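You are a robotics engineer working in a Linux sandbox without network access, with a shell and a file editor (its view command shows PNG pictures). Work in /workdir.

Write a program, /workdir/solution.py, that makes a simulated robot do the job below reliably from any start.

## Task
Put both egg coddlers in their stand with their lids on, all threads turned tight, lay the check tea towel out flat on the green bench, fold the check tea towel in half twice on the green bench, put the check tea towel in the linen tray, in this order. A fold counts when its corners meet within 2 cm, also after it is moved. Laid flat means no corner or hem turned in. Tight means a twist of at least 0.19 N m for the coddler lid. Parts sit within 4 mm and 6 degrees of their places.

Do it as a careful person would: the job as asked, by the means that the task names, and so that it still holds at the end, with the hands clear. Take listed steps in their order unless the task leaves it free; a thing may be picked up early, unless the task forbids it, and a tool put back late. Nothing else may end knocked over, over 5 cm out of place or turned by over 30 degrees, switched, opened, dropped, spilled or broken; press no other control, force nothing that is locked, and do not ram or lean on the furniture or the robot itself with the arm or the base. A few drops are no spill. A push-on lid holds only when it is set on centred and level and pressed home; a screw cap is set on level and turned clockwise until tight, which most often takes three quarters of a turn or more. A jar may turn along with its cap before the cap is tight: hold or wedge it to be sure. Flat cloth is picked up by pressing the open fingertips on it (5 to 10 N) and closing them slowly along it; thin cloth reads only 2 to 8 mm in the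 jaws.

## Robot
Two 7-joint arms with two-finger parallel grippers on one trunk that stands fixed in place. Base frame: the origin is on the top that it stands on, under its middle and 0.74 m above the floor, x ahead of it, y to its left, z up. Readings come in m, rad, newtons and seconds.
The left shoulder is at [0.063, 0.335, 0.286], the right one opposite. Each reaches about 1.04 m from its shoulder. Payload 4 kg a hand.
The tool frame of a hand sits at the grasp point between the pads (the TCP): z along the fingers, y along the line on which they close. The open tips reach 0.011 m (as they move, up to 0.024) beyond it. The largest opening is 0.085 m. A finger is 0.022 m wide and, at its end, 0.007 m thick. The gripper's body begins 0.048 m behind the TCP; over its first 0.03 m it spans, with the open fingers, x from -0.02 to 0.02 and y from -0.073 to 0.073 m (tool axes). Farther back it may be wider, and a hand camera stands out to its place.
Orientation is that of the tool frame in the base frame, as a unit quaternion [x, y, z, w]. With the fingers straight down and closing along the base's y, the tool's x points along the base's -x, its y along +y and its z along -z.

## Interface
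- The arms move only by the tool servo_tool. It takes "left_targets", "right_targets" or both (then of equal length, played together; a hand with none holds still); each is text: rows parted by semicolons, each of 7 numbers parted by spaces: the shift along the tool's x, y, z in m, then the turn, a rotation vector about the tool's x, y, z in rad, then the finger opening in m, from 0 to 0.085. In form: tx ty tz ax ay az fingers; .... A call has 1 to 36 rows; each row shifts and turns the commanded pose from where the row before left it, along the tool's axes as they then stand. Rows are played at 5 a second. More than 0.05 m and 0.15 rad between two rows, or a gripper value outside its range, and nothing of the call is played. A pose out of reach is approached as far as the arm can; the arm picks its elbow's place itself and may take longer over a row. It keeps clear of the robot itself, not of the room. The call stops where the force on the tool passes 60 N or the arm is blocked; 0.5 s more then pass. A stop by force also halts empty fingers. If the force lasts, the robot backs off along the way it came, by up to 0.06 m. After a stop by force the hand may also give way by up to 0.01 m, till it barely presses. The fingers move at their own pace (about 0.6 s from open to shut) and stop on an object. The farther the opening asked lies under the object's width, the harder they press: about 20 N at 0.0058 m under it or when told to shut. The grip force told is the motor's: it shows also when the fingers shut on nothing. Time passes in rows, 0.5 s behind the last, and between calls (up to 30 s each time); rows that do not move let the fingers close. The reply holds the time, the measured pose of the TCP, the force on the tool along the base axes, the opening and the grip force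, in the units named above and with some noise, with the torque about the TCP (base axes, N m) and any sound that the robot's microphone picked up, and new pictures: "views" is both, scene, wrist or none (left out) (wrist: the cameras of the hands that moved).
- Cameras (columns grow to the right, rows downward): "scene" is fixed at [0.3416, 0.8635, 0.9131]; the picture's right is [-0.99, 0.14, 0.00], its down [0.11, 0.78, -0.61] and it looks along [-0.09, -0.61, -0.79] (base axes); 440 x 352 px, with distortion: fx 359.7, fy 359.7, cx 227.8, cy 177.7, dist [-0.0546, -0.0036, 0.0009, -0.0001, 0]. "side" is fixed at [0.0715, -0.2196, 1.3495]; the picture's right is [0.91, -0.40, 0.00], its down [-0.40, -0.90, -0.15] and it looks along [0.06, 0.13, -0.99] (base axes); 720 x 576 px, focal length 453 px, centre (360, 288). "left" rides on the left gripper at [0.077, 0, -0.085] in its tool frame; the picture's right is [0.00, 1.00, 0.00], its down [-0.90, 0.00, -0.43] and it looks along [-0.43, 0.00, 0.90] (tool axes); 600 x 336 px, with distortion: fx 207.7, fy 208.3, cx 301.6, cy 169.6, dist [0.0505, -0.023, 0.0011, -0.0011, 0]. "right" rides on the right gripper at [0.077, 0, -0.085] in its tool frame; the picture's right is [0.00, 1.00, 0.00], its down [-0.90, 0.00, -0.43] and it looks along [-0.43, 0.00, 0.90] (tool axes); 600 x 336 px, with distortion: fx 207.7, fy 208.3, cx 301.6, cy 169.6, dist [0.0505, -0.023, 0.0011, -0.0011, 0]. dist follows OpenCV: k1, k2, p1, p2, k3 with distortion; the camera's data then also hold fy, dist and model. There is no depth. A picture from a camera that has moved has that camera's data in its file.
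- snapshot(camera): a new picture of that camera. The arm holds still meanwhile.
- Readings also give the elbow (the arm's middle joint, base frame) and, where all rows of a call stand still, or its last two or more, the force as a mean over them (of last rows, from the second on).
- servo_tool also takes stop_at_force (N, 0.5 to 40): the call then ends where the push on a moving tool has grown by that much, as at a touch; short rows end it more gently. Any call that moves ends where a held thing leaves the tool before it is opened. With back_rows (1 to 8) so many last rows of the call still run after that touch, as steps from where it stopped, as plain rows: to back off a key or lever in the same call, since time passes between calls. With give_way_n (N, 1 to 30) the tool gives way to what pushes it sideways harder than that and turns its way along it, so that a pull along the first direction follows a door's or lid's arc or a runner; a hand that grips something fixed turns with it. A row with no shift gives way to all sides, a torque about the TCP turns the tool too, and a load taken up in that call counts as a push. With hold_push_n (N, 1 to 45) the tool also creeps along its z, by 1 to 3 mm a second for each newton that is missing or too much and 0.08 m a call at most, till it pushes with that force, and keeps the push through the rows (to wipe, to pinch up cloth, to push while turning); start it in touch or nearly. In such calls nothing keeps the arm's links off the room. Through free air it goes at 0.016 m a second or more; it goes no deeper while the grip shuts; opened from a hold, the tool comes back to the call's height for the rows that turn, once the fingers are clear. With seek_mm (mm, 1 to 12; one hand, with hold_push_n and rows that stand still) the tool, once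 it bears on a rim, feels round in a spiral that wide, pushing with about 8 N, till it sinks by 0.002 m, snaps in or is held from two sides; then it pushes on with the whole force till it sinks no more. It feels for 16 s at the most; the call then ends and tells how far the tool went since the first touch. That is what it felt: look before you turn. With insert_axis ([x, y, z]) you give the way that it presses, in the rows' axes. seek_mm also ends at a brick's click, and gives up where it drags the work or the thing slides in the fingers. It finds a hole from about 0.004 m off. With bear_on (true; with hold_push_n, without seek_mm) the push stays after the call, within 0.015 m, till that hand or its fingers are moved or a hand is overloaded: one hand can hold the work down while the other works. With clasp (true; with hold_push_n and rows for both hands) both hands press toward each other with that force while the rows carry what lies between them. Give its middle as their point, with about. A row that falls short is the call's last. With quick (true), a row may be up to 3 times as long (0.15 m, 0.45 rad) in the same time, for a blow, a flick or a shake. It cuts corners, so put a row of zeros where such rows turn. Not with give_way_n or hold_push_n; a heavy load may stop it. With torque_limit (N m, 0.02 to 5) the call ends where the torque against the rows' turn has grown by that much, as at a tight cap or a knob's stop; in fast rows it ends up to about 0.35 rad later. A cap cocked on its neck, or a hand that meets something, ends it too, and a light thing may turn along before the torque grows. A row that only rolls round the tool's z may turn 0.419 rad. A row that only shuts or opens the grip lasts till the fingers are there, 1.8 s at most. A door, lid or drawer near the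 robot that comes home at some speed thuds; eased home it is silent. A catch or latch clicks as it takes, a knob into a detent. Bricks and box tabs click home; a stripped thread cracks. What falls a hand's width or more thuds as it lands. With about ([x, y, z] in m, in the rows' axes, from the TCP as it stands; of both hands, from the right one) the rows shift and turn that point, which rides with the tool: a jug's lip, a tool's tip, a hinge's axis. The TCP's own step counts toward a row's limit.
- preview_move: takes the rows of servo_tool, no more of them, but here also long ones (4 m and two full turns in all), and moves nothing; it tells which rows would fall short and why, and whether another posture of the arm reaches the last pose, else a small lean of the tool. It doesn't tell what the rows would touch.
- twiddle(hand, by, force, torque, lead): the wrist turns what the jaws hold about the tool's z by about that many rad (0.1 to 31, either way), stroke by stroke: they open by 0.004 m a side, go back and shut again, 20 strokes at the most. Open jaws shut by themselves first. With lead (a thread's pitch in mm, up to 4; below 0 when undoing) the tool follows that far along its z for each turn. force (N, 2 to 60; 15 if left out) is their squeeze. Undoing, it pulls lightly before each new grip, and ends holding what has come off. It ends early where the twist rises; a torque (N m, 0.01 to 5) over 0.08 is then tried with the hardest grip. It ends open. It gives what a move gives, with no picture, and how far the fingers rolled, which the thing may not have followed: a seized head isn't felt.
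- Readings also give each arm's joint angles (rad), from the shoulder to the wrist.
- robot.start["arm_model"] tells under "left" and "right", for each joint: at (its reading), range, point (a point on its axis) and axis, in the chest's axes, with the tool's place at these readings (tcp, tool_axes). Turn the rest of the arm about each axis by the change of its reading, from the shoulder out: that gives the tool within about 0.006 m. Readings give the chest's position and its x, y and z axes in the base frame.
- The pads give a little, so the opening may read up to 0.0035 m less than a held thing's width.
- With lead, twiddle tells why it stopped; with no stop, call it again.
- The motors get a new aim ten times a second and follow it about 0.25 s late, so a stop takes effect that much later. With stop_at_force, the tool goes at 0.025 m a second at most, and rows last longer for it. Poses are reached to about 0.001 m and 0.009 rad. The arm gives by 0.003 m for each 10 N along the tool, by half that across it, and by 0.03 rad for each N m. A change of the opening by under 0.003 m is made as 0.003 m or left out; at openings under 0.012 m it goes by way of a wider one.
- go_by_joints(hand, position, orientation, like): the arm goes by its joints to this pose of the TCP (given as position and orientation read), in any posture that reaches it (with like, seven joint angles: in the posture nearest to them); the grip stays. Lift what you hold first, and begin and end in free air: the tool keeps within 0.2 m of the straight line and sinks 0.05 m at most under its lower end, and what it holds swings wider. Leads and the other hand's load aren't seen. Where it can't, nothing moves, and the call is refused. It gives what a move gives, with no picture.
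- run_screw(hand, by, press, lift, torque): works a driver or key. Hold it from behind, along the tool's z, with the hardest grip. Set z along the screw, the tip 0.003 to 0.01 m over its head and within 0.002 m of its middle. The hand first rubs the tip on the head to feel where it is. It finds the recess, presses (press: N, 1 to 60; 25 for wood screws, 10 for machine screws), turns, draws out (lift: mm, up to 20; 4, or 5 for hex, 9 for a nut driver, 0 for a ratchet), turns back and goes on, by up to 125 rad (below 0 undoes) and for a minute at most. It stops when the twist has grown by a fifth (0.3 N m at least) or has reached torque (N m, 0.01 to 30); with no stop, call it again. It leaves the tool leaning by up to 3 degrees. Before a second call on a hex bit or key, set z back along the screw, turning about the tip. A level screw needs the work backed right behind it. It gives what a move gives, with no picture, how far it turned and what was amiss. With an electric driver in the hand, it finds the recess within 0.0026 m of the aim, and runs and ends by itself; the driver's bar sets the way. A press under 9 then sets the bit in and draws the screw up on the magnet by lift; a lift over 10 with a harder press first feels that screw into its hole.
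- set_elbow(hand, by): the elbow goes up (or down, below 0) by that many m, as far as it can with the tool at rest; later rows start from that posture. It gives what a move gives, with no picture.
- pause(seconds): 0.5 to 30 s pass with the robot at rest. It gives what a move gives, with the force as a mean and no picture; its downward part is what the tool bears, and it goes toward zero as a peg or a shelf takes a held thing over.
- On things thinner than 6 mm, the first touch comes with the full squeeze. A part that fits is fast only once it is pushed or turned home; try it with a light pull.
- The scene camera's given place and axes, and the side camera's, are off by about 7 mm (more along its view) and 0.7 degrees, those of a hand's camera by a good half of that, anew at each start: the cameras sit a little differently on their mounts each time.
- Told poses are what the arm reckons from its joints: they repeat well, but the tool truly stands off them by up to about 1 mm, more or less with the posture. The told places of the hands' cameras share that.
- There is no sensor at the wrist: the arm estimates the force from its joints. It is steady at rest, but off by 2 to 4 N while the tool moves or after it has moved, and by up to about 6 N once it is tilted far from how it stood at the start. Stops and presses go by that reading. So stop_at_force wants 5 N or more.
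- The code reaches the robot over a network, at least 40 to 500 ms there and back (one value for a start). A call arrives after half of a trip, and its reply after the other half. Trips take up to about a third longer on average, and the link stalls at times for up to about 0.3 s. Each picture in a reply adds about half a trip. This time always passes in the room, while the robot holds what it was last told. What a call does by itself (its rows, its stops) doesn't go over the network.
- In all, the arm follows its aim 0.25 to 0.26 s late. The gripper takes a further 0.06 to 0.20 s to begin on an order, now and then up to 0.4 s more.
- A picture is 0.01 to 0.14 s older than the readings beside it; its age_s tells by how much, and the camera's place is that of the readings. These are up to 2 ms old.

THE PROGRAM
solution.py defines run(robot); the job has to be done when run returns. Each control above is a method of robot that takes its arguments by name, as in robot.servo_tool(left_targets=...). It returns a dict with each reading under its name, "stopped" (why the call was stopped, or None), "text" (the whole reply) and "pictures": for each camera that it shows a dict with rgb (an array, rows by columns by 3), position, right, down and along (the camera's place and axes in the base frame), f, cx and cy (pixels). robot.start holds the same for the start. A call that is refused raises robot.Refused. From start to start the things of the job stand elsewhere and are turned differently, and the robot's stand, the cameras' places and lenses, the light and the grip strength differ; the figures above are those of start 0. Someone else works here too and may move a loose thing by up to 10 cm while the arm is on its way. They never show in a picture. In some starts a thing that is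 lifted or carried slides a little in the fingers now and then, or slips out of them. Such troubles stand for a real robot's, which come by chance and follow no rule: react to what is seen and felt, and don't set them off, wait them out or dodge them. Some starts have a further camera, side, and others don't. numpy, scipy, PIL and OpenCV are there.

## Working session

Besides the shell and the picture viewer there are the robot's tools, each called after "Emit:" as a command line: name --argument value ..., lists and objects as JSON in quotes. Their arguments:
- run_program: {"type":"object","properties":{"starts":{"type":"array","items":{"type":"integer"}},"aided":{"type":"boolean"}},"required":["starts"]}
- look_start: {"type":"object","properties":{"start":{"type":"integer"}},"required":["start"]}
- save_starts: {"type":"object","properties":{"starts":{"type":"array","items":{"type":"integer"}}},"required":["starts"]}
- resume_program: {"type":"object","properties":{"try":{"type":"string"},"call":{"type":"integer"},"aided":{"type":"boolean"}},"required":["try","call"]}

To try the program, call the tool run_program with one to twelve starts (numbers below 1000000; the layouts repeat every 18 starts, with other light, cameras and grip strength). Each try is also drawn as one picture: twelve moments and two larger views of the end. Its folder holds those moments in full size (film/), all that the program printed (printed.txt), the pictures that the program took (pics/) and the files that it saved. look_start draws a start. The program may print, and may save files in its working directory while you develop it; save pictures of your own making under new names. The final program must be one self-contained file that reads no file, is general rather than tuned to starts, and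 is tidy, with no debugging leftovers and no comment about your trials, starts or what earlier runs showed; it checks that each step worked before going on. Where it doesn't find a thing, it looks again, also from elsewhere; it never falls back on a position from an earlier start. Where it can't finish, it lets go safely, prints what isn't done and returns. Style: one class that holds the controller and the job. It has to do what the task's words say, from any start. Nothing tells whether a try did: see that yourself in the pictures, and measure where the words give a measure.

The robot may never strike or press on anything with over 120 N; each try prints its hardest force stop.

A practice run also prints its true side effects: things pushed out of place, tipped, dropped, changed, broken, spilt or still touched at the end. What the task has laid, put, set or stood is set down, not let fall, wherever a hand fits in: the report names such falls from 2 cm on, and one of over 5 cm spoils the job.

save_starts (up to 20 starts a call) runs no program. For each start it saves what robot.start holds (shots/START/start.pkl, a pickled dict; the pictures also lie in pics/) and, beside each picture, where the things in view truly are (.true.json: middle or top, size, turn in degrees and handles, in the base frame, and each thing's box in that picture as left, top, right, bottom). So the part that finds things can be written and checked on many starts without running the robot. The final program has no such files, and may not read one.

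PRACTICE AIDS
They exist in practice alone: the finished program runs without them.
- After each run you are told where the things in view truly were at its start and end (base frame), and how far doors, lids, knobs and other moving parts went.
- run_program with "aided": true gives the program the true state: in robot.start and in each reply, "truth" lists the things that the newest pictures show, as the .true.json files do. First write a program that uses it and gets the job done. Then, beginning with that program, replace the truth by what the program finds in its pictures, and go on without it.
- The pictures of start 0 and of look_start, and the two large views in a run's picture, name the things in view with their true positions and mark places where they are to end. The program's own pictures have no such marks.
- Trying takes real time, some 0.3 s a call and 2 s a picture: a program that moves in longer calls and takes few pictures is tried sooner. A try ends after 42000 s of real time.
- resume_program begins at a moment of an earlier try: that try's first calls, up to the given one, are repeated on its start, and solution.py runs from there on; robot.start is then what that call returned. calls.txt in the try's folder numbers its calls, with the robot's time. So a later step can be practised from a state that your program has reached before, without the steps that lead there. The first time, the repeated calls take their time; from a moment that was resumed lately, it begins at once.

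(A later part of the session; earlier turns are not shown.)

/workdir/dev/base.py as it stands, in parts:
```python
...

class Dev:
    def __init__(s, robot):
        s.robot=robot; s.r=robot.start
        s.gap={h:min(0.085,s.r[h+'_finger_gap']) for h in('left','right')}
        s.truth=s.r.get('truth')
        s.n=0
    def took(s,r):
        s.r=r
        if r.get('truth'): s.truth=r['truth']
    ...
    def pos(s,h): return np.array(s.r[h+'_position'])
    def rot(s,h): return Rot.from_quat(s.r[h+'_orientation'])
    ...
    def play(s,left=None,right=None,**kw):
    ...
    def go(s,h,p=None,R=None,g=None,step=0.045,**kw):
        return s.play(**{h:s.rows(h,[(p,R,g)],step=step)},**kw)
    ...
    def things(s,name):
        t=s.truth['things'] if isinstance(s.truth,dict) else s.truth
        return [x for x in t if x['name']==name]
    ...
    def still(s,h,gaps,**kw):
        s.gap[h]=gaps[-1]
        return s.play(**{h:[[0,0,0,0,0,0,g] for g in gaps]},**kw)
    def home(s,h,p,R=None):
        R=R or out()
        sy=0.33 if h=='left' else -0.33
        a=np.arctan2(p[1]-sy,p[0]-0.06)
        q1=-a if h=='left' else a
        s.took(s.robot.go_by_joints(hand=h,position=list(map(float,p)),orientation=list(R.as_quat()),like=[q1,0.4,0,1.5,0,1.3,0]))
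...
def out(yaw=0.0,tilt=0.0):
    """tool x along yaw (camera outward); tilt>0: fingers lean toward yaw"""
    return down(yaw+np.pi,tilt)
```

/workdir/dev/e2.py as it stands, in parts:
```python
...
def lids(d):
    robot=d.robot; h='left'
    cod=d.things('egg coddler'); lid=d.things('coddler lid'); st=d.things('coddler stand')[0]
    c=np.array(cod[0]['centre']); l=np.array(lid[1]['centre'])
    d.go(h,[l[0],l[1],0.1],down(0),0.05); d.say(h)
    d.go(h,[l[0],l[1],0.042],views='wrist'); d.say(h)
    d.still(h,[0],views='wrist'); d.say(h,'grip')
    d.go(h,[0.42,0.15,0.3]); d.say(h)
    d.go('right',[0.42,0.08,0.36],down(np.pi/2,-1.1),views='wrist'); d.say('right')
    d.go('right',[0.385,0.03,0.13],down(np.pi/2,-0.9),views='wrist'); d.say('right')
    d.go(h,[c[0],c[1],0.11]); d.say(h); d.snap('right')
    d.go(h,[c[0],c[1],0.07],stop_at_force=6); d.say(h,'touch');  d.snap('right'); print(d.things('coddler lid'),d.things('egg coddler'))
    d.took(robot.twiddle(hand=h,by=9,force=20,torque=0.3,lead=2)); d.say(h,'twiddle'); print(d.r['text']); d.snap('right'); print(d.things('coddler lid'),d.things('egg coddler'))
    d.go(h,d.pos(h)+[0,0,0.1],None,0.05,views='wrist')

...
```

View /workdir/view/a.png

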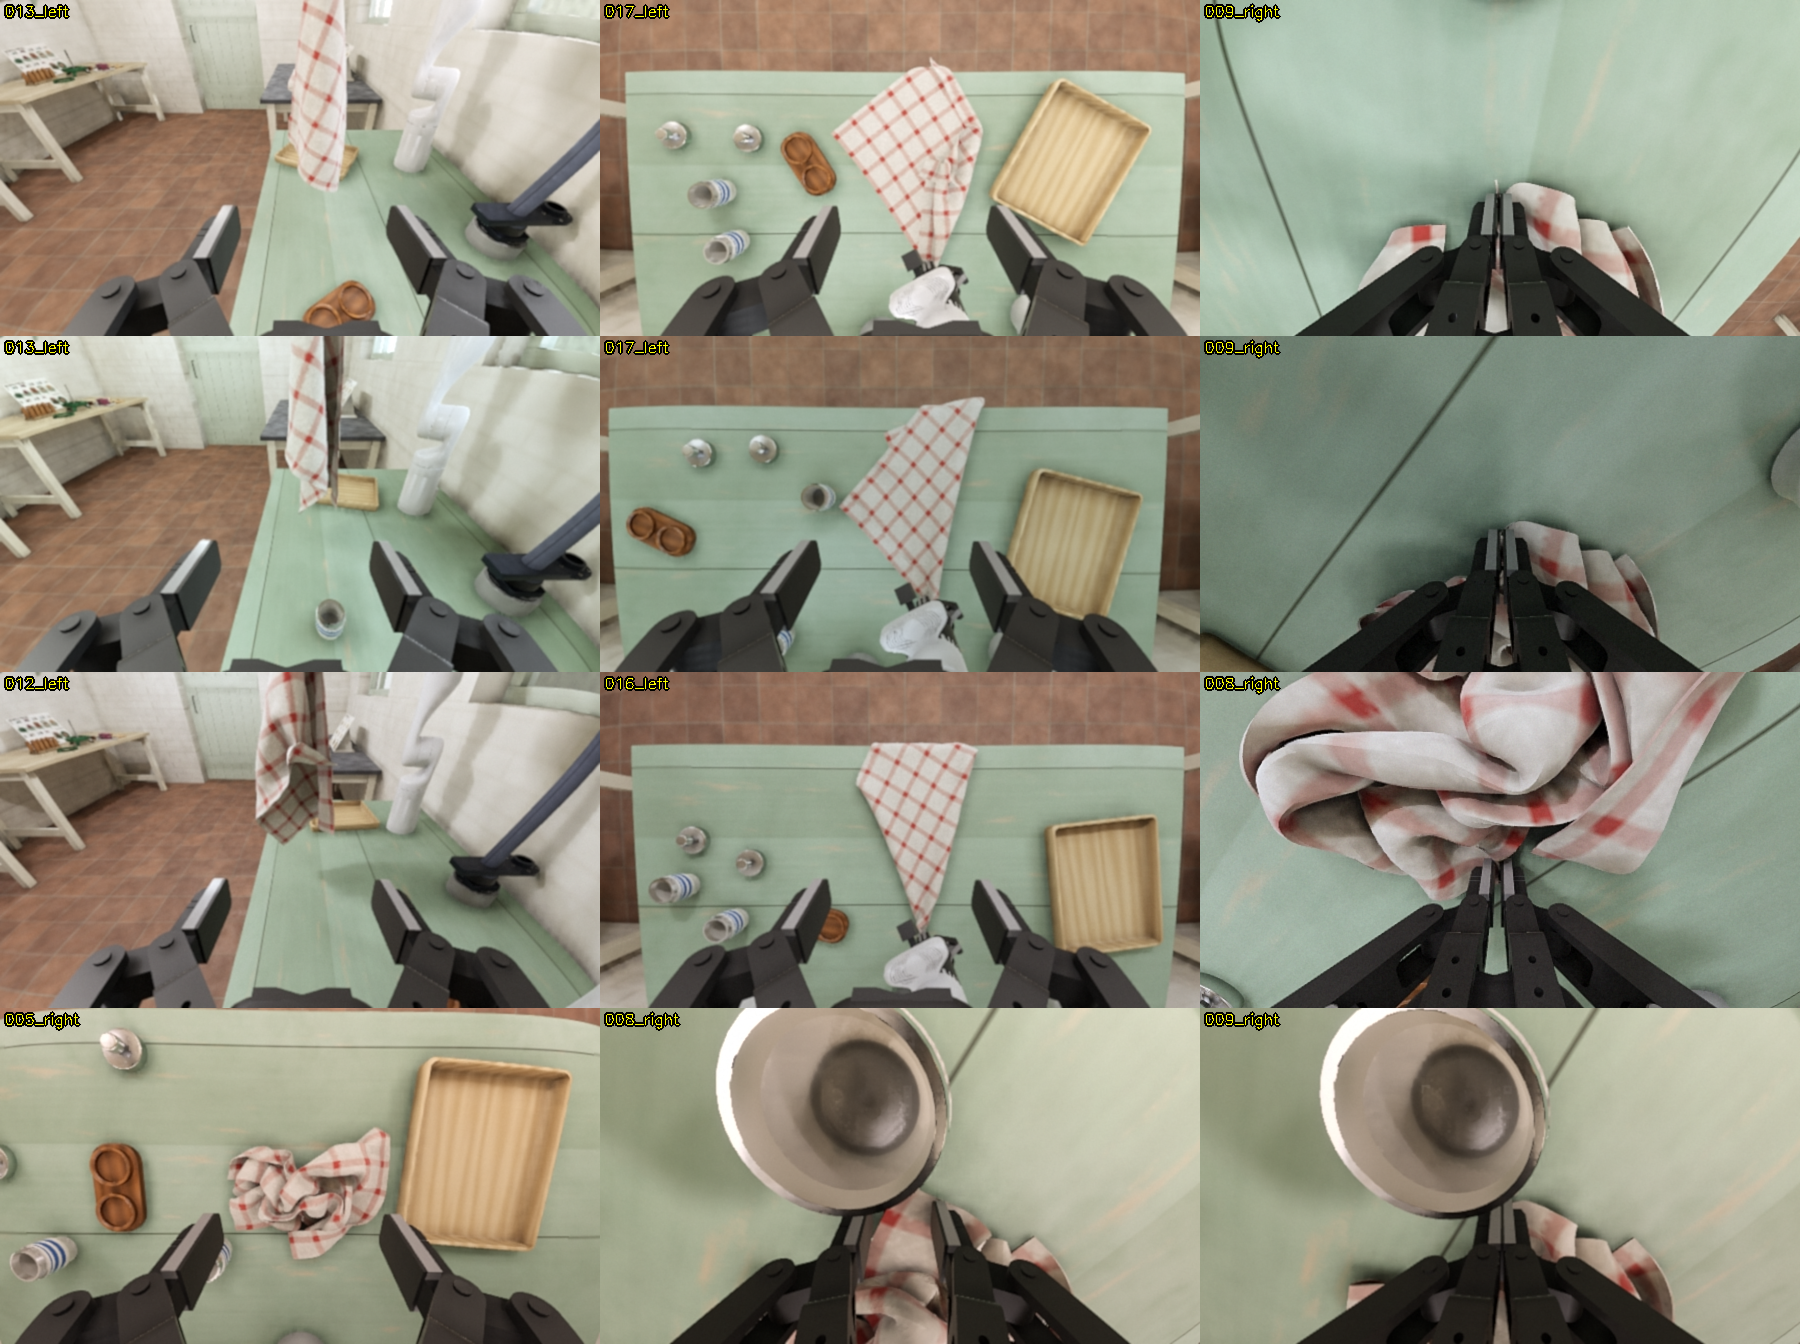

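```bash
cd /workdir; cat > dev/layouts.py <<'E'
import json, glob, numpy as np
def layout(s):
    th={}
    for f in sorted(glob.glob(f'/workdir/shots/{s}/pics/*.true.json')):
        for t in json.load(open(f))['things']:
            t.pop('box',None); th.setdefault(t['name'],[])
            if t not in th[t['name']]: th[t['name']].append(t)
    if 'green bench' not in th: th['green bench']=[{'top':[0.235,0.0,0]}]
    return th
E
cat > dev/fit.py <<'E'
import sys; sys.path.insert(0,'dev')
from layouts import *
import cv2
res=0.004; X0,Y0=-0.25,-0.7
def px(p): p=np.asarray(p); return np.stack([(0.85-p[...,1])/res,(0.65-p[...,0])/res],-1)
def rect(c,a,b,yaw):
    u=np.array([np.cos(yaw),np.sin(yaw)]); v=np.array([-u[1],u[0]])
    return np.array([c[:2]+i*a/2*u+j*b/2*v for i,j in((1,1),(1,-1),(-1,-1),(-1,1))])
ims=[]
for s in range(18):
    th=layout(s); b=np.array(th['green bench'][0]['top'])
    free=np.zeros((230,390),np.uint8)
    cv2.fillPoly(free,[np.int32(px(rect(b,0.68,1.18,0)))],255)
    t=th['dry tray'][0]; cv2.fillPoly(free,[np.int32(px(rect(np.array(t['top']),0.215,0.275,np.radians(t['yaw']))))],0)
    t=th['coddler stand'][0]; cv2.fillPoly(free,[np.int32(px(rect(np.array(t['centre']),0.072,0.144,np.radians(t['yaw']))))],0)
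    for c,r in(((0.06,0.33),0.047),((0.06,-0.33),0.047),((0,0),0.055)): cv2.circle(free,tuple(np.int32(px(c))),int(r/res),0,-1)
    D=(cv2.distanceTransform(free,cv2.DIST_L2,5)-cv2.distanceTransform(255-free,cv2.DIST_L2,5))*res
    im=cv2.cvtColor(free//2,cv2.COLOR_GRAY2BGR); out=[]
    for rng,col in((range(-90,90,3),(0,0,255)),([0],(0,255,0))):
        best=(-1,)
        for deg in rng:
            k=np.zeros((141,141),np.uint8); cv2.fillPoly(k,[np.int32(np.round(px(rect(np.zeros(2),0.45,0.3,np.radians(deg)))-px(np.zeros(2))+70))],1)
            k=k-cv2.erode(k,np.ones((3,3)))|(k*(np.add.outer(np.arange(141)%8,np.arange(141)%8)==0)).astype(np.uint8)
            E=cv2.erode(D,k,borderValue=-1); _,v,_,l=cv2.minMaxLoc(E)
            if v>best[0]: best=(v,deg,np.array([0.65-l[1]*res,0.85-l[0]*res]))
        out.append('%.3f %d %s'%(best[0],best[1],best[2].round(3))); cv2.polylines(im,[np.int32(px(rect(best[2],0.45,0.3,np.radians(best[1]))))],True,col)
    for n,col in(('egg coddler',(255,100,0)),('coddler lid',(255,255,255))):
        for t in th[n]: cv2.circle(im,tuple(np.int32(px(t['centre'][:2]))),7,col,1)
    print(s,out); cv2.putText(im,str(s),(5,20),0,0.7,(0,255,255),2); ims.append(im)
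cv2.imwrite('view/a.png',np.vstack([np.hstack(ims[i:i+3]) for i in range(0,18,3)]))
E
python3 dev/fit.py
```

```text
0 ['0.040 0 [ 0.318 -0.042]', '0.040 0 [ 0.318 -0.042]']
1 ['0.012 -3 [ 0.286 -0.054]', '0.012 0 [ 0.294 -0.034]']
2 ['0.064 -90 [0.314 0.066]', '0.012 0 [0.294 0.122]']
3 ['0.012 -3 [ 0.286 -0.054]', '0.012 0 [ 0.294 -0.042]']
4 ['0.012 -3 [ 0.286 -0.054]', '0.012 0 [ 0.294 -0.03 ]']
5 ['0.017 -90 [0.41 0.35]', '0.012 0 [0.346 0.43 ]']
6 ['0.008 -12 [ 0.322 -0.066]', '0.008 0 [0.35  0.386]']
7 ['0.098 87 [0.322 0.022]', '0.040 0 [0.318 0.098]']
8 ['0.020 -9 [0.314 0.03 ]', '0.012 0 [0.346 0.042]']
9 ['0.040 0 [0.318 0.026]', '0.040 0 [0.318 0.026]']
10 ['0.024 -90 [0.406 0.298]', '0.012 0 [0.346 0.382]']
11 ['0.040 0 [0.318 0.07 ]', '0.040 0 [0.318 0.07 ]']
12 ['0.012 -3 [ 0.286 -0.054]', '0.012 0 [ 0.294 -0.01 ]']
13 ['0.008 0 [0.35  0.434]', '0.008 0 [0.35  0.434]']
14 ['0.012 -3 [0.038 0.626]', '0.012 0 [0.034 0.634]']
15 ['0.040 0 [ 0.318 -0.066]', '0.040 0 [ 0.318 -0.066]']
16 ['0.036 -90 [0.294 0.37 ]', '-0.013 0 [0.266 0.146]']
17 ['-0.006 -90 [0.378 0.322]', '-0.016 0 [0.318 0.39 ]']
```

View /workdir/view/a.png

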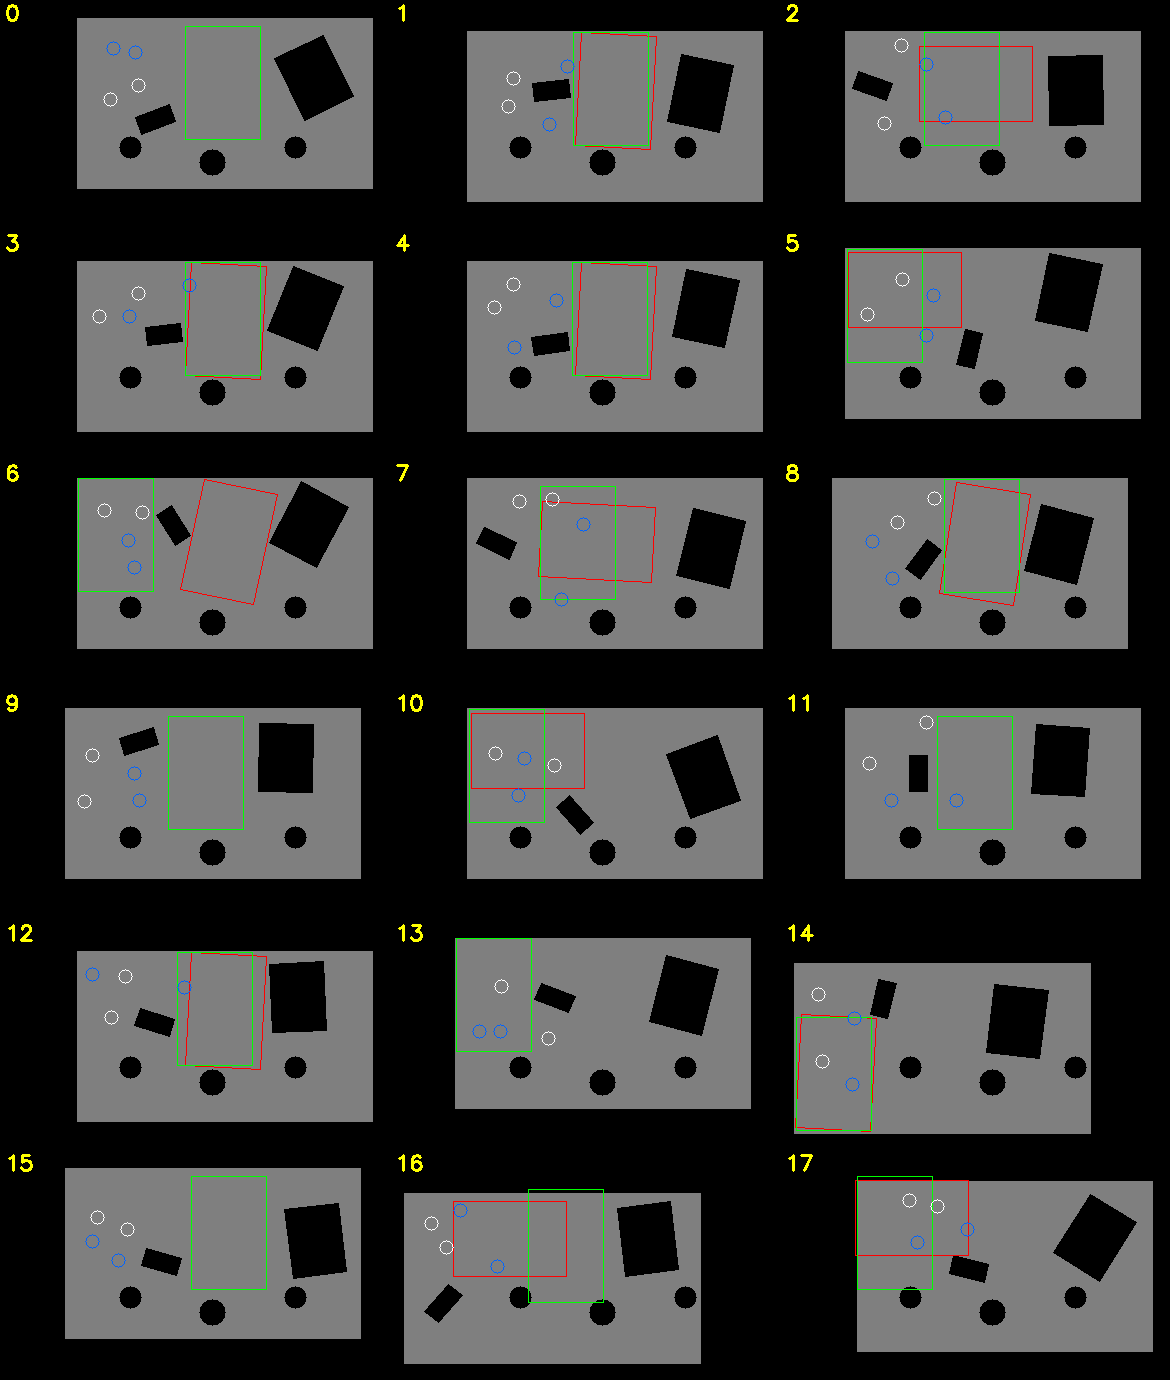

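```bash
cd /workdir; cat > dev/cam.py <<'E'
import numpy as np, cv2, json
def load(f):
    p=json.load(open(f[:-4]+'.json')); p['rgb']=cv2.imread(f)[:,:,::-1].copy(); return p
def project(pic,P):
    d=np.asarray(P,float)-np.asarray(pic['position'])
    z=d@np.asarray(pic['along']); z=np.where(z>1e-3,z,np.nan)
    x=d@np.asarray(pic['right'])/z; y=d@np.asarray(pic['down'])/z
    k1,k2,p1,p2,k3=pic.get('dist',[0]*5); r2=x*x+y*y
    g=1+r2*(k1+r2*(k2+r2*k3)); g=np.where(r2<3.2,g,np.nan)
    return np.stack([pic['cx']+pic['f']*(x*g+2*p1*x*y+p2*(r2+2*x*x)),pic['cy']+pic.get('fy',pic['f'])*(y*g+p1*(r2+2*y*y)+2*p2*x*y)],-1)
def top(pic,x0,x1,y0,y1,res=0.001,z=0.0):
    xs=np.arange(x1,x0,-res); ys=np.arange(y1,y0,-res)
    X,Y=np.meshgrid(xs,ys,indexing='ij'); uv=np.nan_to_num(project(pic,np.stack([X,Y,np.full_like(X,z)],-1)),nan=-9).astype(np.float32)
    return cv2.remap(pic['rgb'],uv[...,0],uv[...,1],cv2.INTER_CUBIC)
E
python3 -c "
import sys; sys.path.insert(0,'dev')
from cam import *
ims=[]
for f in ['runs/004_start6/pics/017_left.png','runs/004_start7/pics/017_left.png']:
    im=top(load(f),0.1,0.65,-0.3,0.2,0.0007)[:,:,::-1].copy()
    for k in np.arange(0,0.56,0.05): 
        i=int(k/0.0007); cv2.line(im,(0,i),(8,i),(0,0,0)); cv2.line(im,(i,0),(i,8),(0,0,0))
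    ims.append(im)
cv2.imwrite('view/a.png',np.hstack(ims))"
```

```text
(no output)
```

View /workdir/view/a.png

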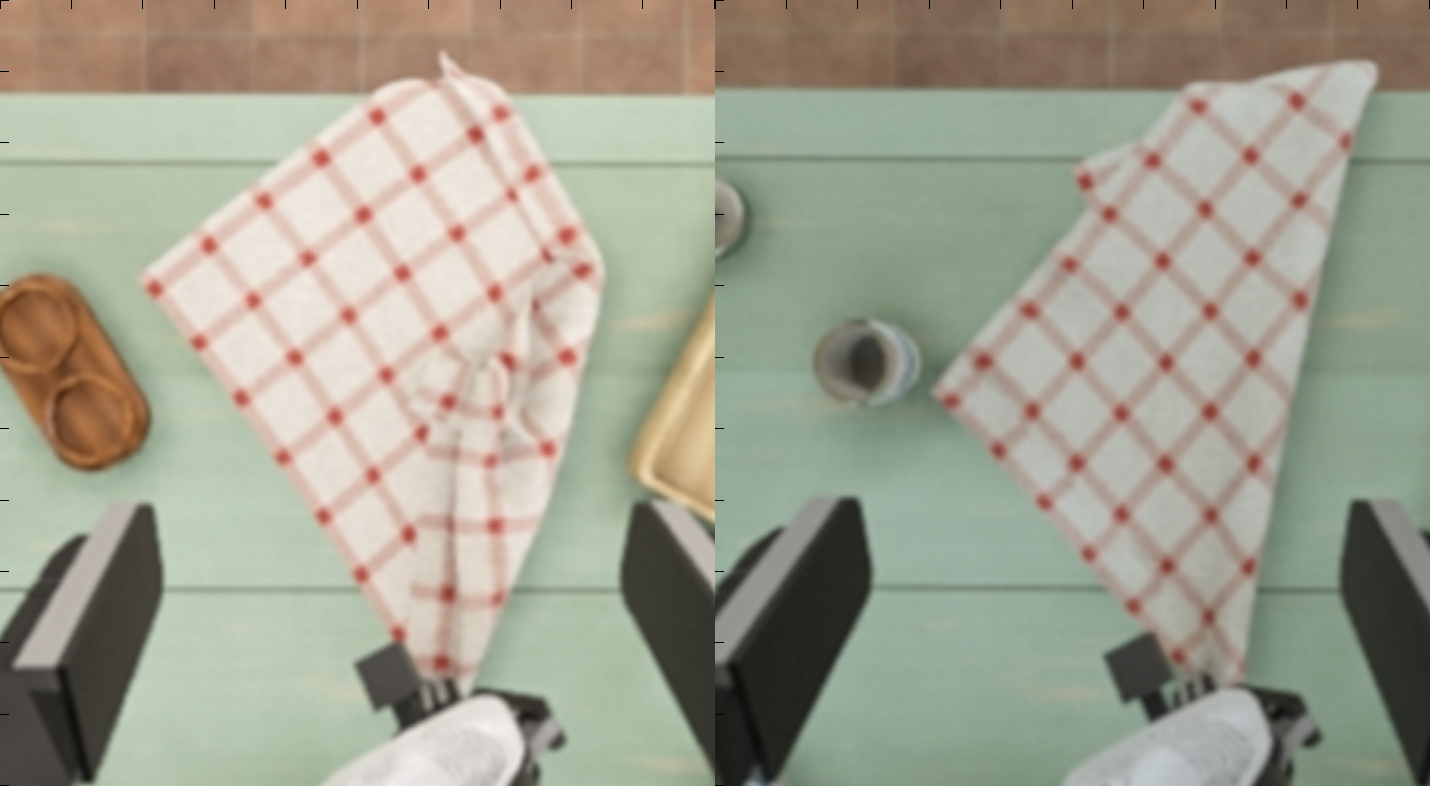

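```bash
cd /workdir; sed -i 's/0\.45,0\.3,/0.405,0.305,/g; s/E=cv2.erode(D,k,borderValue=-1);/E=cv2.erode(D,k,borderValue=-1); E[:,:int((0.85-0.32)\/res)]=-1;/' dev/fit.py; python3 dev/fit.py
```

```text
0 ['0.052 3 [ 0.318 -0.046]', '0.044 0 [ 0.334 -0.046]']
1 ['0.032 -6 [ 0.282 -0.058]', '0.032 0 [ 0.294 -0.054]']
2 ['0.072 -90 [0.306 0.054]', '0.032 0 [0.294 0.106]']
3 ['0.016 -3 [ 0.29 -0.05]', '0.016 0 [ 0.31  -0.046]']
4 ['0.032 -6 [ 0.282 -0.066]', '0.032 0 [ 0.294 -0.05 ]']
5 ['0.030 0 [0.346 0.322]', '0.030 0 [0.346 0.322]']
6 ['0.017 48 [ 0.218 -0.086]', '0.004 0 [ 0.374 -0.066]']
7 ['0.108 -90 [0.322 0.018]', '0.060 0 [0.318 0.086]']
8 ['0.016 -15 [0.294 0.03 ]', '0.012 0 [0.366 0.042]']
9 ['0.048 0 [0.33  0.018]', '0.048 0 [0.33  0.018]']
10 ['0.024 -90 [0.406 0.318]', '0.009 0 [ 0.366 -0.09 ]']
11 ['0.056 0 [0.322 0.054]', '0.056 0 [0.322 0.054]']
12 ['0.032 0 [ 0.294 -0.03 ]', '0.032 0 [ 0.294 -0.03 ]']
13 ['-0.004 -15 [ 0.346 -0.05 ]', '-0.006 0 [ 0.378 -0.038]']
14 ['-0.012 78 [0.254 0.218]', '-0.017 0 [0.29  0.162]']
15 ['0.052 0 [ 0.326 -0.078]', '0.052 0 [ 0.326 -0.078]']
16 ['0.036 -90 [0.294 0.322]', '0.008 0 [0.27  0.126]']
17 ['0.004 -6 [0.31  0.322]', '-0.008 0 [0.33  0.322]']
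```

```bash
cd /workdir; python3 -c "
import sys; sys.path.insert(0,'dev')
from cam import *
ims=[]
p=load('runs/003_start1/pics/017_left.png')
for z in (0.02,0.008):
    im=top(p,0.287-0.06,0.287+0.06,0.205-0.09,0.205+0.09,0.0003,z)[:,:,::-1].copy()
    for k in np.arange(0,0.19,0.01): 
        i=int(k/0.0003); cv2.line(im,(0,i),(8,i),(0,0,0)); cv2.line(im,(i,0),(i,8),(0,0,0))
    ims.append(im)
a=np.hstack(ims)
b=[]
for f,box in (('runs/003_start1/pics/008_right.png',(250,95,410,195)),('runs/003_start1/pics/016_right.png',(250,95,410,195))):
    b.append(cv2.resize(cv2.imread(f)[box[1]:box[3],box[0]:box[2]][::-1,::-1],(600,375),interpolation=cv2.INTER_CUBIC))
c=[]
for f,box in (('runs/002_start0/pics/006_left.png',(360,50,520,150)),('runs/002_start0/pics/002_left.png',(255,135,465,245))):
    c.append(cv2.resize(cv2.imread(f)[box[1]:box[3],box[0]:box[2]],(600,int(600*(box[3]-box[1])/(box[2]-box[0]))),interpolation=cv2.INTER_CUBIC))
c[1]=cv2.copyMakeBorder(c[1],0,c[0].shape[0]-c[1].shape[0],0,0,0)
cv2.imwrite('view/a.png',np.vstack([a[:,:1200],np.hstack(b),np.hstack(c)]))"
```

```text
(no output)
```

View /workdir/view/a.png

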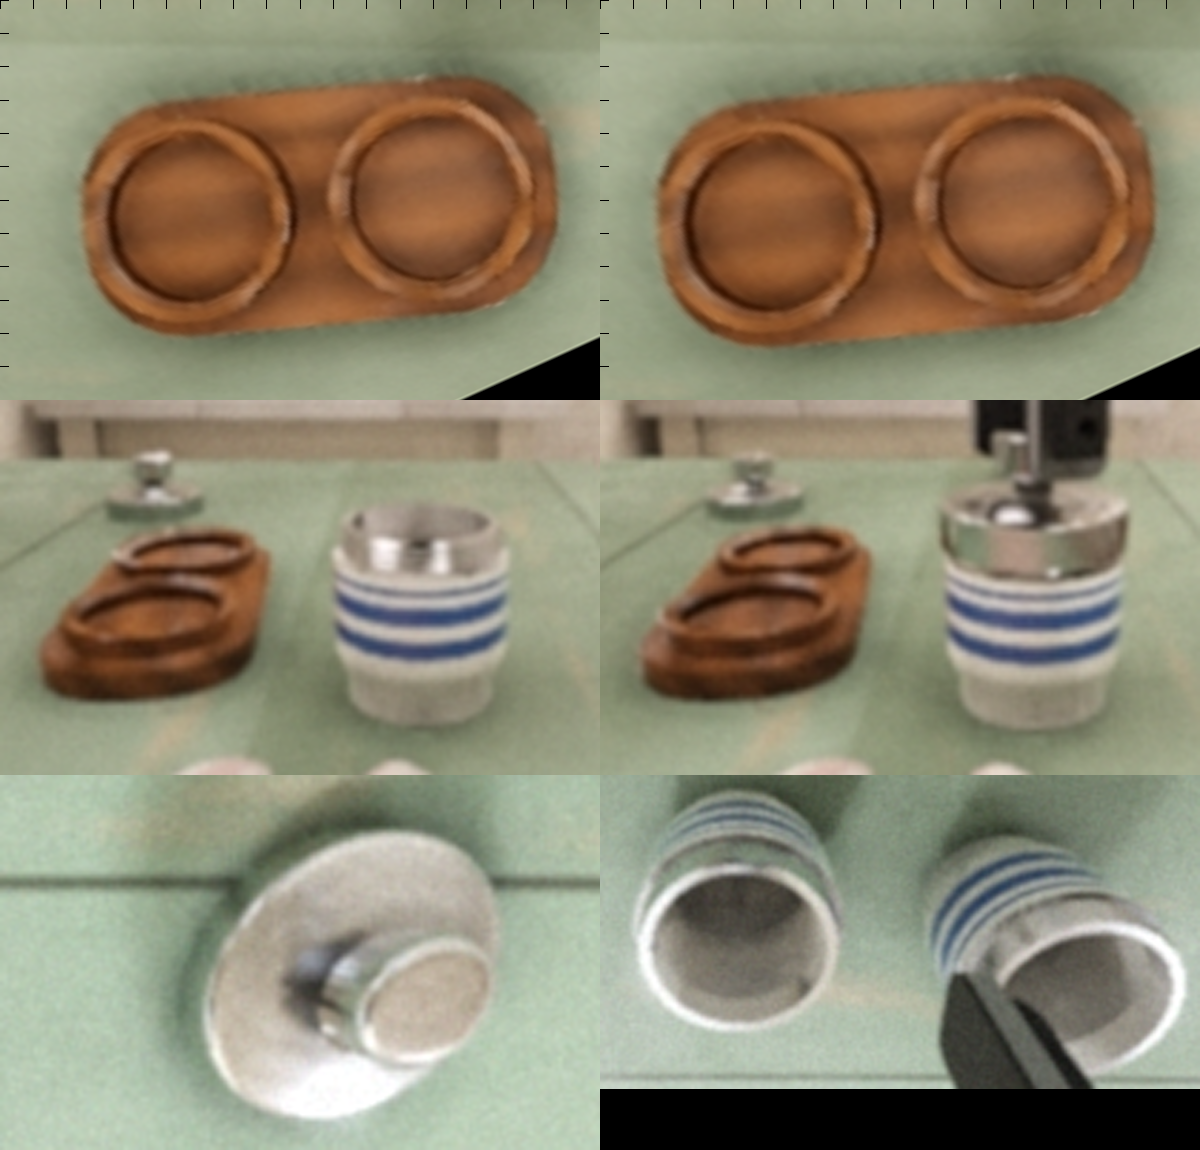

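```bash
cd /workdir
python3 - <<'E'
import re
s=open('/workdir/dev/base.py').read()
s=s.replace("class Dev:","import builtins\n_log=open('log.txt','w')\ndef print(*a): builtins.print(*a,file=_log,flush=True)\n\nclass Dev:",1)
open('/workdir/dev/base.py','w').write(s)
E
cat > dev/e4.py <<'E'
def near(d,name,p):
    return min(d.things(name),key=lambda t:np.linalg.norm(np.array(t['centre'][:2])-p[:2]))
def run(robot):
    d=Dev(robot); h='left'
    x=d.pos('left')[0]; f=robot.start['pictures']['left']['f']
    lay={0.44:1,0.4966:6,0.3873:9,0.4939:5}.get(round(x,4)) or min([(abs(x-a),b) for a,b in {0.44:1,0.4966:6,0.3873:9,0.4907:12}.items()])[1]
    ci,li={1:(0,1),6:(1,0),9:(1,0),12:(1,1)}[lay]
    instand=lay in(6,9); push={1:30,6:30,9:15,12:15}[lay]
    print(lay,instand,push)
    c=np.array(d.things('egg coddler')[ci]['centre']); l=np.array(d.things('coddler lid')[li]['centre']); st=d.things('coddler stand')[0]
    d.home('right',[0.4,-0.25,0.3],d.rot('right')) if False else d.go('right',[0.4,-0.25,0.3])
    d.home(h,[c[0],c[1],0.2])
    def state(tag):
        a=near(d,'egg coddler',c); b=near(d,'coddler lid',c); r=d.r
        print(tag,'t',r['time_s'],'p',d.pos(h),'F',r[h+'_wrist_force'],'M',r[h+'_moment'],'gap',r[h+'_finger_gap'],r[h+'_grip_force'],'jar',a['centre'],a['yaw'],a['tilt'],'lid',b['centre'],b['yaw'],b['tilt'],'rel',(b['yaw']-a['yaw'])%360,'st',d.things('coddler stand')[0]['yaw'],(r['stopped'] or '')[20:90],[(k,v) for k,v in r.items() if not k.startswith(('left_','right_','chest','truth','pictures','text','stopped','time_s','arm_model')) and 'joints allow' not in k])
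    if instand:
        d.go(h,[c[0],c[1],0.052],out(0)); d.still(h,[0.04]); state('grip')
        y=np.radians(st['yaw']+90); w=np.array(st['centre'])+0.036*np.array([np.cos(y),np.sin(y),0])
        d.go(h,[c[0],c[1],0.12]); d.go(h,[w[0],w[1],0.12]); d.go(h,[w[0],w[1],0.078]); c=w; state('over')
        d.go(h,[w[0],w[1],0.05],stop_at_force=6); state('touch')
        d.still(h,[0.075]); d.go(h,[w[0],w[1],0.14]); state('left')
    c=np.array(near(d,'egg coddler',c)['centre']); top=c[2]+0.029
    d.go(h,[l[0],l[1],0.14],out(0),0.05); d.go(h,[l[0],l[1],0.042]); d.still(h,[0]); 
    d.go(h,[l[0],l[1],0.16]); d.go(h,[c[0],c[1],0.16],out(2.2)); d.go(h,[c[0],c[1],top+0.047]); state('over')
    for i in range(14):
        d.play(**{h:[[0,0,0.001,0,0,0,0]]*1}); state('down')
        if d.r[h+'_wrist_force'][2]>8: break
    d.still(h,[0]*6,hold_push_n=push); state('press')
    for stroke in range(3):
        for i in range(6):
            d.play(**{h:[[0,0,0,0,0,0.2,0]]*4},hold_push_n=push); state('turn%d'%stroke)
        p=d.pos(h)
        d.still(h,[0.04]); d.go(h,p+[0,0,0.004]); state('open')
        if stroke<2:
            d.play(**{h:[[0,0,0,0,0,-0.4,0.04]]*12}); d.go(h,[p[0],p[1],near(d,'coddler lid',c)['centre'][2]+0.024]); d.still(h,[0]); d.still(h,[0]*6,hold_push_n=push); state('regrip')
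    d.go(h,p+[0,0,0.08])
E
cat dev/base.py dev/e4.py > solution.py
```

```text
(no output)
```

Emit:
run_program --starts '[1,6,9,12]' --aided true

```text
start 1: the program ran to its end; ended at 91 s after 55 calls; force stops 0; side effects: none; picture: runs/005_start1/film.png
truly, at the start (base frame, m): coddler stand middle [0.287, 0.205, 0.01], turned 6.0 degrees; egg coddler middle [0.385, 0.14, 0.029], turned 111.0 degrees; egg coddler middle [0.151, 0.212, 0.029], turned 119.0 degrees; coddler lid middle [0.225, 0.377, 0.018], turned -158.0 degrees; coddler lid middle [0.338, 0.357, 0.018], turned -104.0 degrees; check tea towel middle [0.319, -0.029, 0.02], its own corners [[0.38, 0.07, 0.004], [0.291, 0.074, 0.001], [0.296, 0.003, 0.059], [0.435, -0.127, 0.001]], 27% lying open; green bench top [0.185, -0.05, 0.0], turned 90.0 degrees; dry tray top [0.276, -0.392, 0.006], turned 78.0 degrees
truly, at the end (base frame, m): coddler stand middle [0.287, 0.205, 0.01], turned 6.0 degrees; egg coddler middle [0.388, 0.139, 0.029], turned 104.0 degrees; egg coddler middle [0.151, 0.212, 0.029], turned 119.0 degrees; coddler lid middle [0.225, 0.377, 0.018], turned -158.0 degrees; coddler lid middle [0.388, 0.139, 0.068], turned 108.0 degrees; check tea towel middle [0.319, -0.029, 0.02], its own corners [[0.38, 0.07, 0.004], [0.291, 0.074, 0.001], [0.296, 0.003, 0.059], [0.435, -0.127, 0.001]], 27% lying open; green bench top [0.185, -0.05, 0.0], turned 90.0 degrees; dry tray top [0.276, -0.392, 0.006], turned 78.0 degrees; linen tray middle [0.276, -0.392, 0.015], turned 78.0 degrees

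start 6: the program ran to its end; ended at 132 s after 64 calls; force stops 2, the hardest at 76 N; side effects: ec cup1 is still touched; picture: runs/005_start6/film.png
truly, at the start (base frame, m): coddler stand middle [0.388, 0.156, 0.01], turned -58.0 degrees; egg coddler middle [0.222, 0.311, 0.029], turned -88.0 degrees; egg coddler middle [0.329, 0.336, 0.029], turned 21.0 degrees; coddler lid middle [0.442, 0.28, 0.018], turned -55.0 degrees; coddler lid middle [0.448, 0.433, 0.018], turned -32.0 degrees; check tea towel middle [0.382, -0.102, 0.018], its own corners [[0.45, -0.004, 0.01], [0.367, 0.015, 0.001], [0.339, -0.024, 0.001], [0.396, -0.266, 0.001]], 27% lying open; green bench top [0.235, -0.05, 0.0], turned 90.0 degrees; dry tray top [0.391, -0.386, 0.006], turned 62.0 degrees; linen tray middle [0.391, -0.386, 0.015], turned 62.0 degrees
truly, at the end (base frame, m): coddler stand middle [0.395, 0.153, 0.01], turned -55.0 degrees; egg coddler middle [0.222, 0.311, 0.029], turned -88.0 degrees; egg coddler middle [0.426, 0.174, 0.098], turned -128.0 degrees; coddler lid middle [0.506, 0.237, 0.018], turned -55.0 degrees; coddler lid middle [0.448, 0.433, 0.018], turned -32.0 degrees; check tea towel middle [0.382, -0.102, 0.018], its own corners [[0.45, -0.004, 0.01], [0.367, 0.015, 0.001], [0.339, -0.024, 0.001], [0.396, -0.266, 0.001]], 27% lying open; green bench top [0.235, -0.05, 0.0], turned 90.0 degrees; dry tray top [0.391, -0.386, 0.006], turned 62.0 degrees; linen tray middle [0.391, -0.386, 0.015], turned 62.0 degrees

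start 9: the program ran to its end; ended at 97 s after 58 calls; force stops 0; side effects: none; picture: runs/005_start9/film.png
truly, at the start (base frame, m): coddler stand middle [0.445, 0.294, 0.01], turned -162.0 degrees; egg coddler middle [0.21, 0.293, 0.029], turned 111.0 degrees; egg coddler middle [0.315, 0.312, 0.029], turned -66.0 degrees; coddler lid middle [0.388, 0.481, 0.018], turned -75.0 degrees; coddler lid middle [0.205, 0.513, 0.018], turned -36.0 degrees; check tea towel middle [0.325, 0.011, 0.02], its own corners [[0.392, 0.099, 0.005], [0.311, 0.126, 0.001], [0.293, 0.044, 0.052], [0.392, -0.085, 0.001]], 25% lying open; green bench top [0.235, 0.0, 0.0], turned 90.0 degrees; dry tray top [0.378, -0.295, 0.006], turned 89.0 degrees; linen tray middle [0.378, -0.295, 0.015], turned 89.0 degrees
truly, at the end (base frame, m): coddler stand middle [0.455, 0.297, 0.01], turned -171.0 degrees; egg coddler middle [0.21, 0.293, 0.029], turned 111.0 degrees; egg coddler middle [0.462, 0.261, 0.041], turned 11.0 degrees; coddler lid middle [0.462, 0.261, 0.079], turned -45.0 degrees; coddler lid middle [0.205, 0.513, 0.018], turned -36.0 degrees; check tea towel middle [0.325, 0.011, 0.02], its own corners [[0.392, 0.099, 0.005], [0.311, 0.126, 0.001], [0.293, 0.044, 0.052], [0.392, -0.085, 0.001]], 25% lying open; green bench top [0.235, 0.0, 0.0], turned 90.0 degrees; dry tray top [0.378, -0.295, 0.006], turned 89.0 degrees; linen tray middle [0.378, -0.295, 0.015], turned 89.0 degrees

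start 12: the program ran to its end; ended at 107 s after 56 calls; force stops 0; side effects: none; picture: runs/005_start12/film.png
truly, at the start (base frame, m): coddler stand middle [0.24, 0.231, 0.01], turned -18.0 degrees; egg coddler middle [0.433, 0.48, 0.029], turned -126.0 degrees; egg coddler middle [0.379, 0.114, 0.029], turned 21.0 degrees; coddler lid middle [0.26, 0.405, 0.018], turned 23.0 degrees; coddler lid middle [0.424, 0.349, 0.018], turned -114.0 degrees; check tea towel middle [0.25, -0.127, 0.02], its own corners [[0.326, -0.031, 0.006], [0.238, -0.015, 0.001], [0.239, -0.071, 0.037], [0.311, -0.23, 0.002]], 23% lying open; green bench top [0.185, -0.05, 0.0], turned 90.0 degrees; dry tray top [0.341, -0.342, 0.006], turned 93.0 degrees; linen tray middle [0.341, -0.342, 0.015], turned 93.0 degrees
truly, at the end (base frame, m): coddler stand middle [0.24, 0.231, 0.01], turned -18.0 degrees; egg coddler middle [0.433, 0.48, 0.029], turned -126.0 degrees; egg coddler middle [0.379, 0.111, 0.029], turned 118.0 degrees; coddler lid middle [0.26, 0.405, 0.018], turned 23.0 degrees; coddler lid middle [0.379, 0.111, 0.067], turned -60.0 degrees; check tea towel middle [0.25, -0.127, 0.02], its own corners [[0.326, -0.031, 0.006], [0.238, -0.015, 0.001], [0.239, -0.071, 0.037], [0.311, -0.23, 0.002]], 23% lying open; green bench top [0.185, -0.05, 0.0], turned 90.0 degrees; dry tray top [0.341, -0.342, 0.006], turned 93.0 degrees; linen tray middle [0.341, -0.342, 0.015], turned 93.0 degrees
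```

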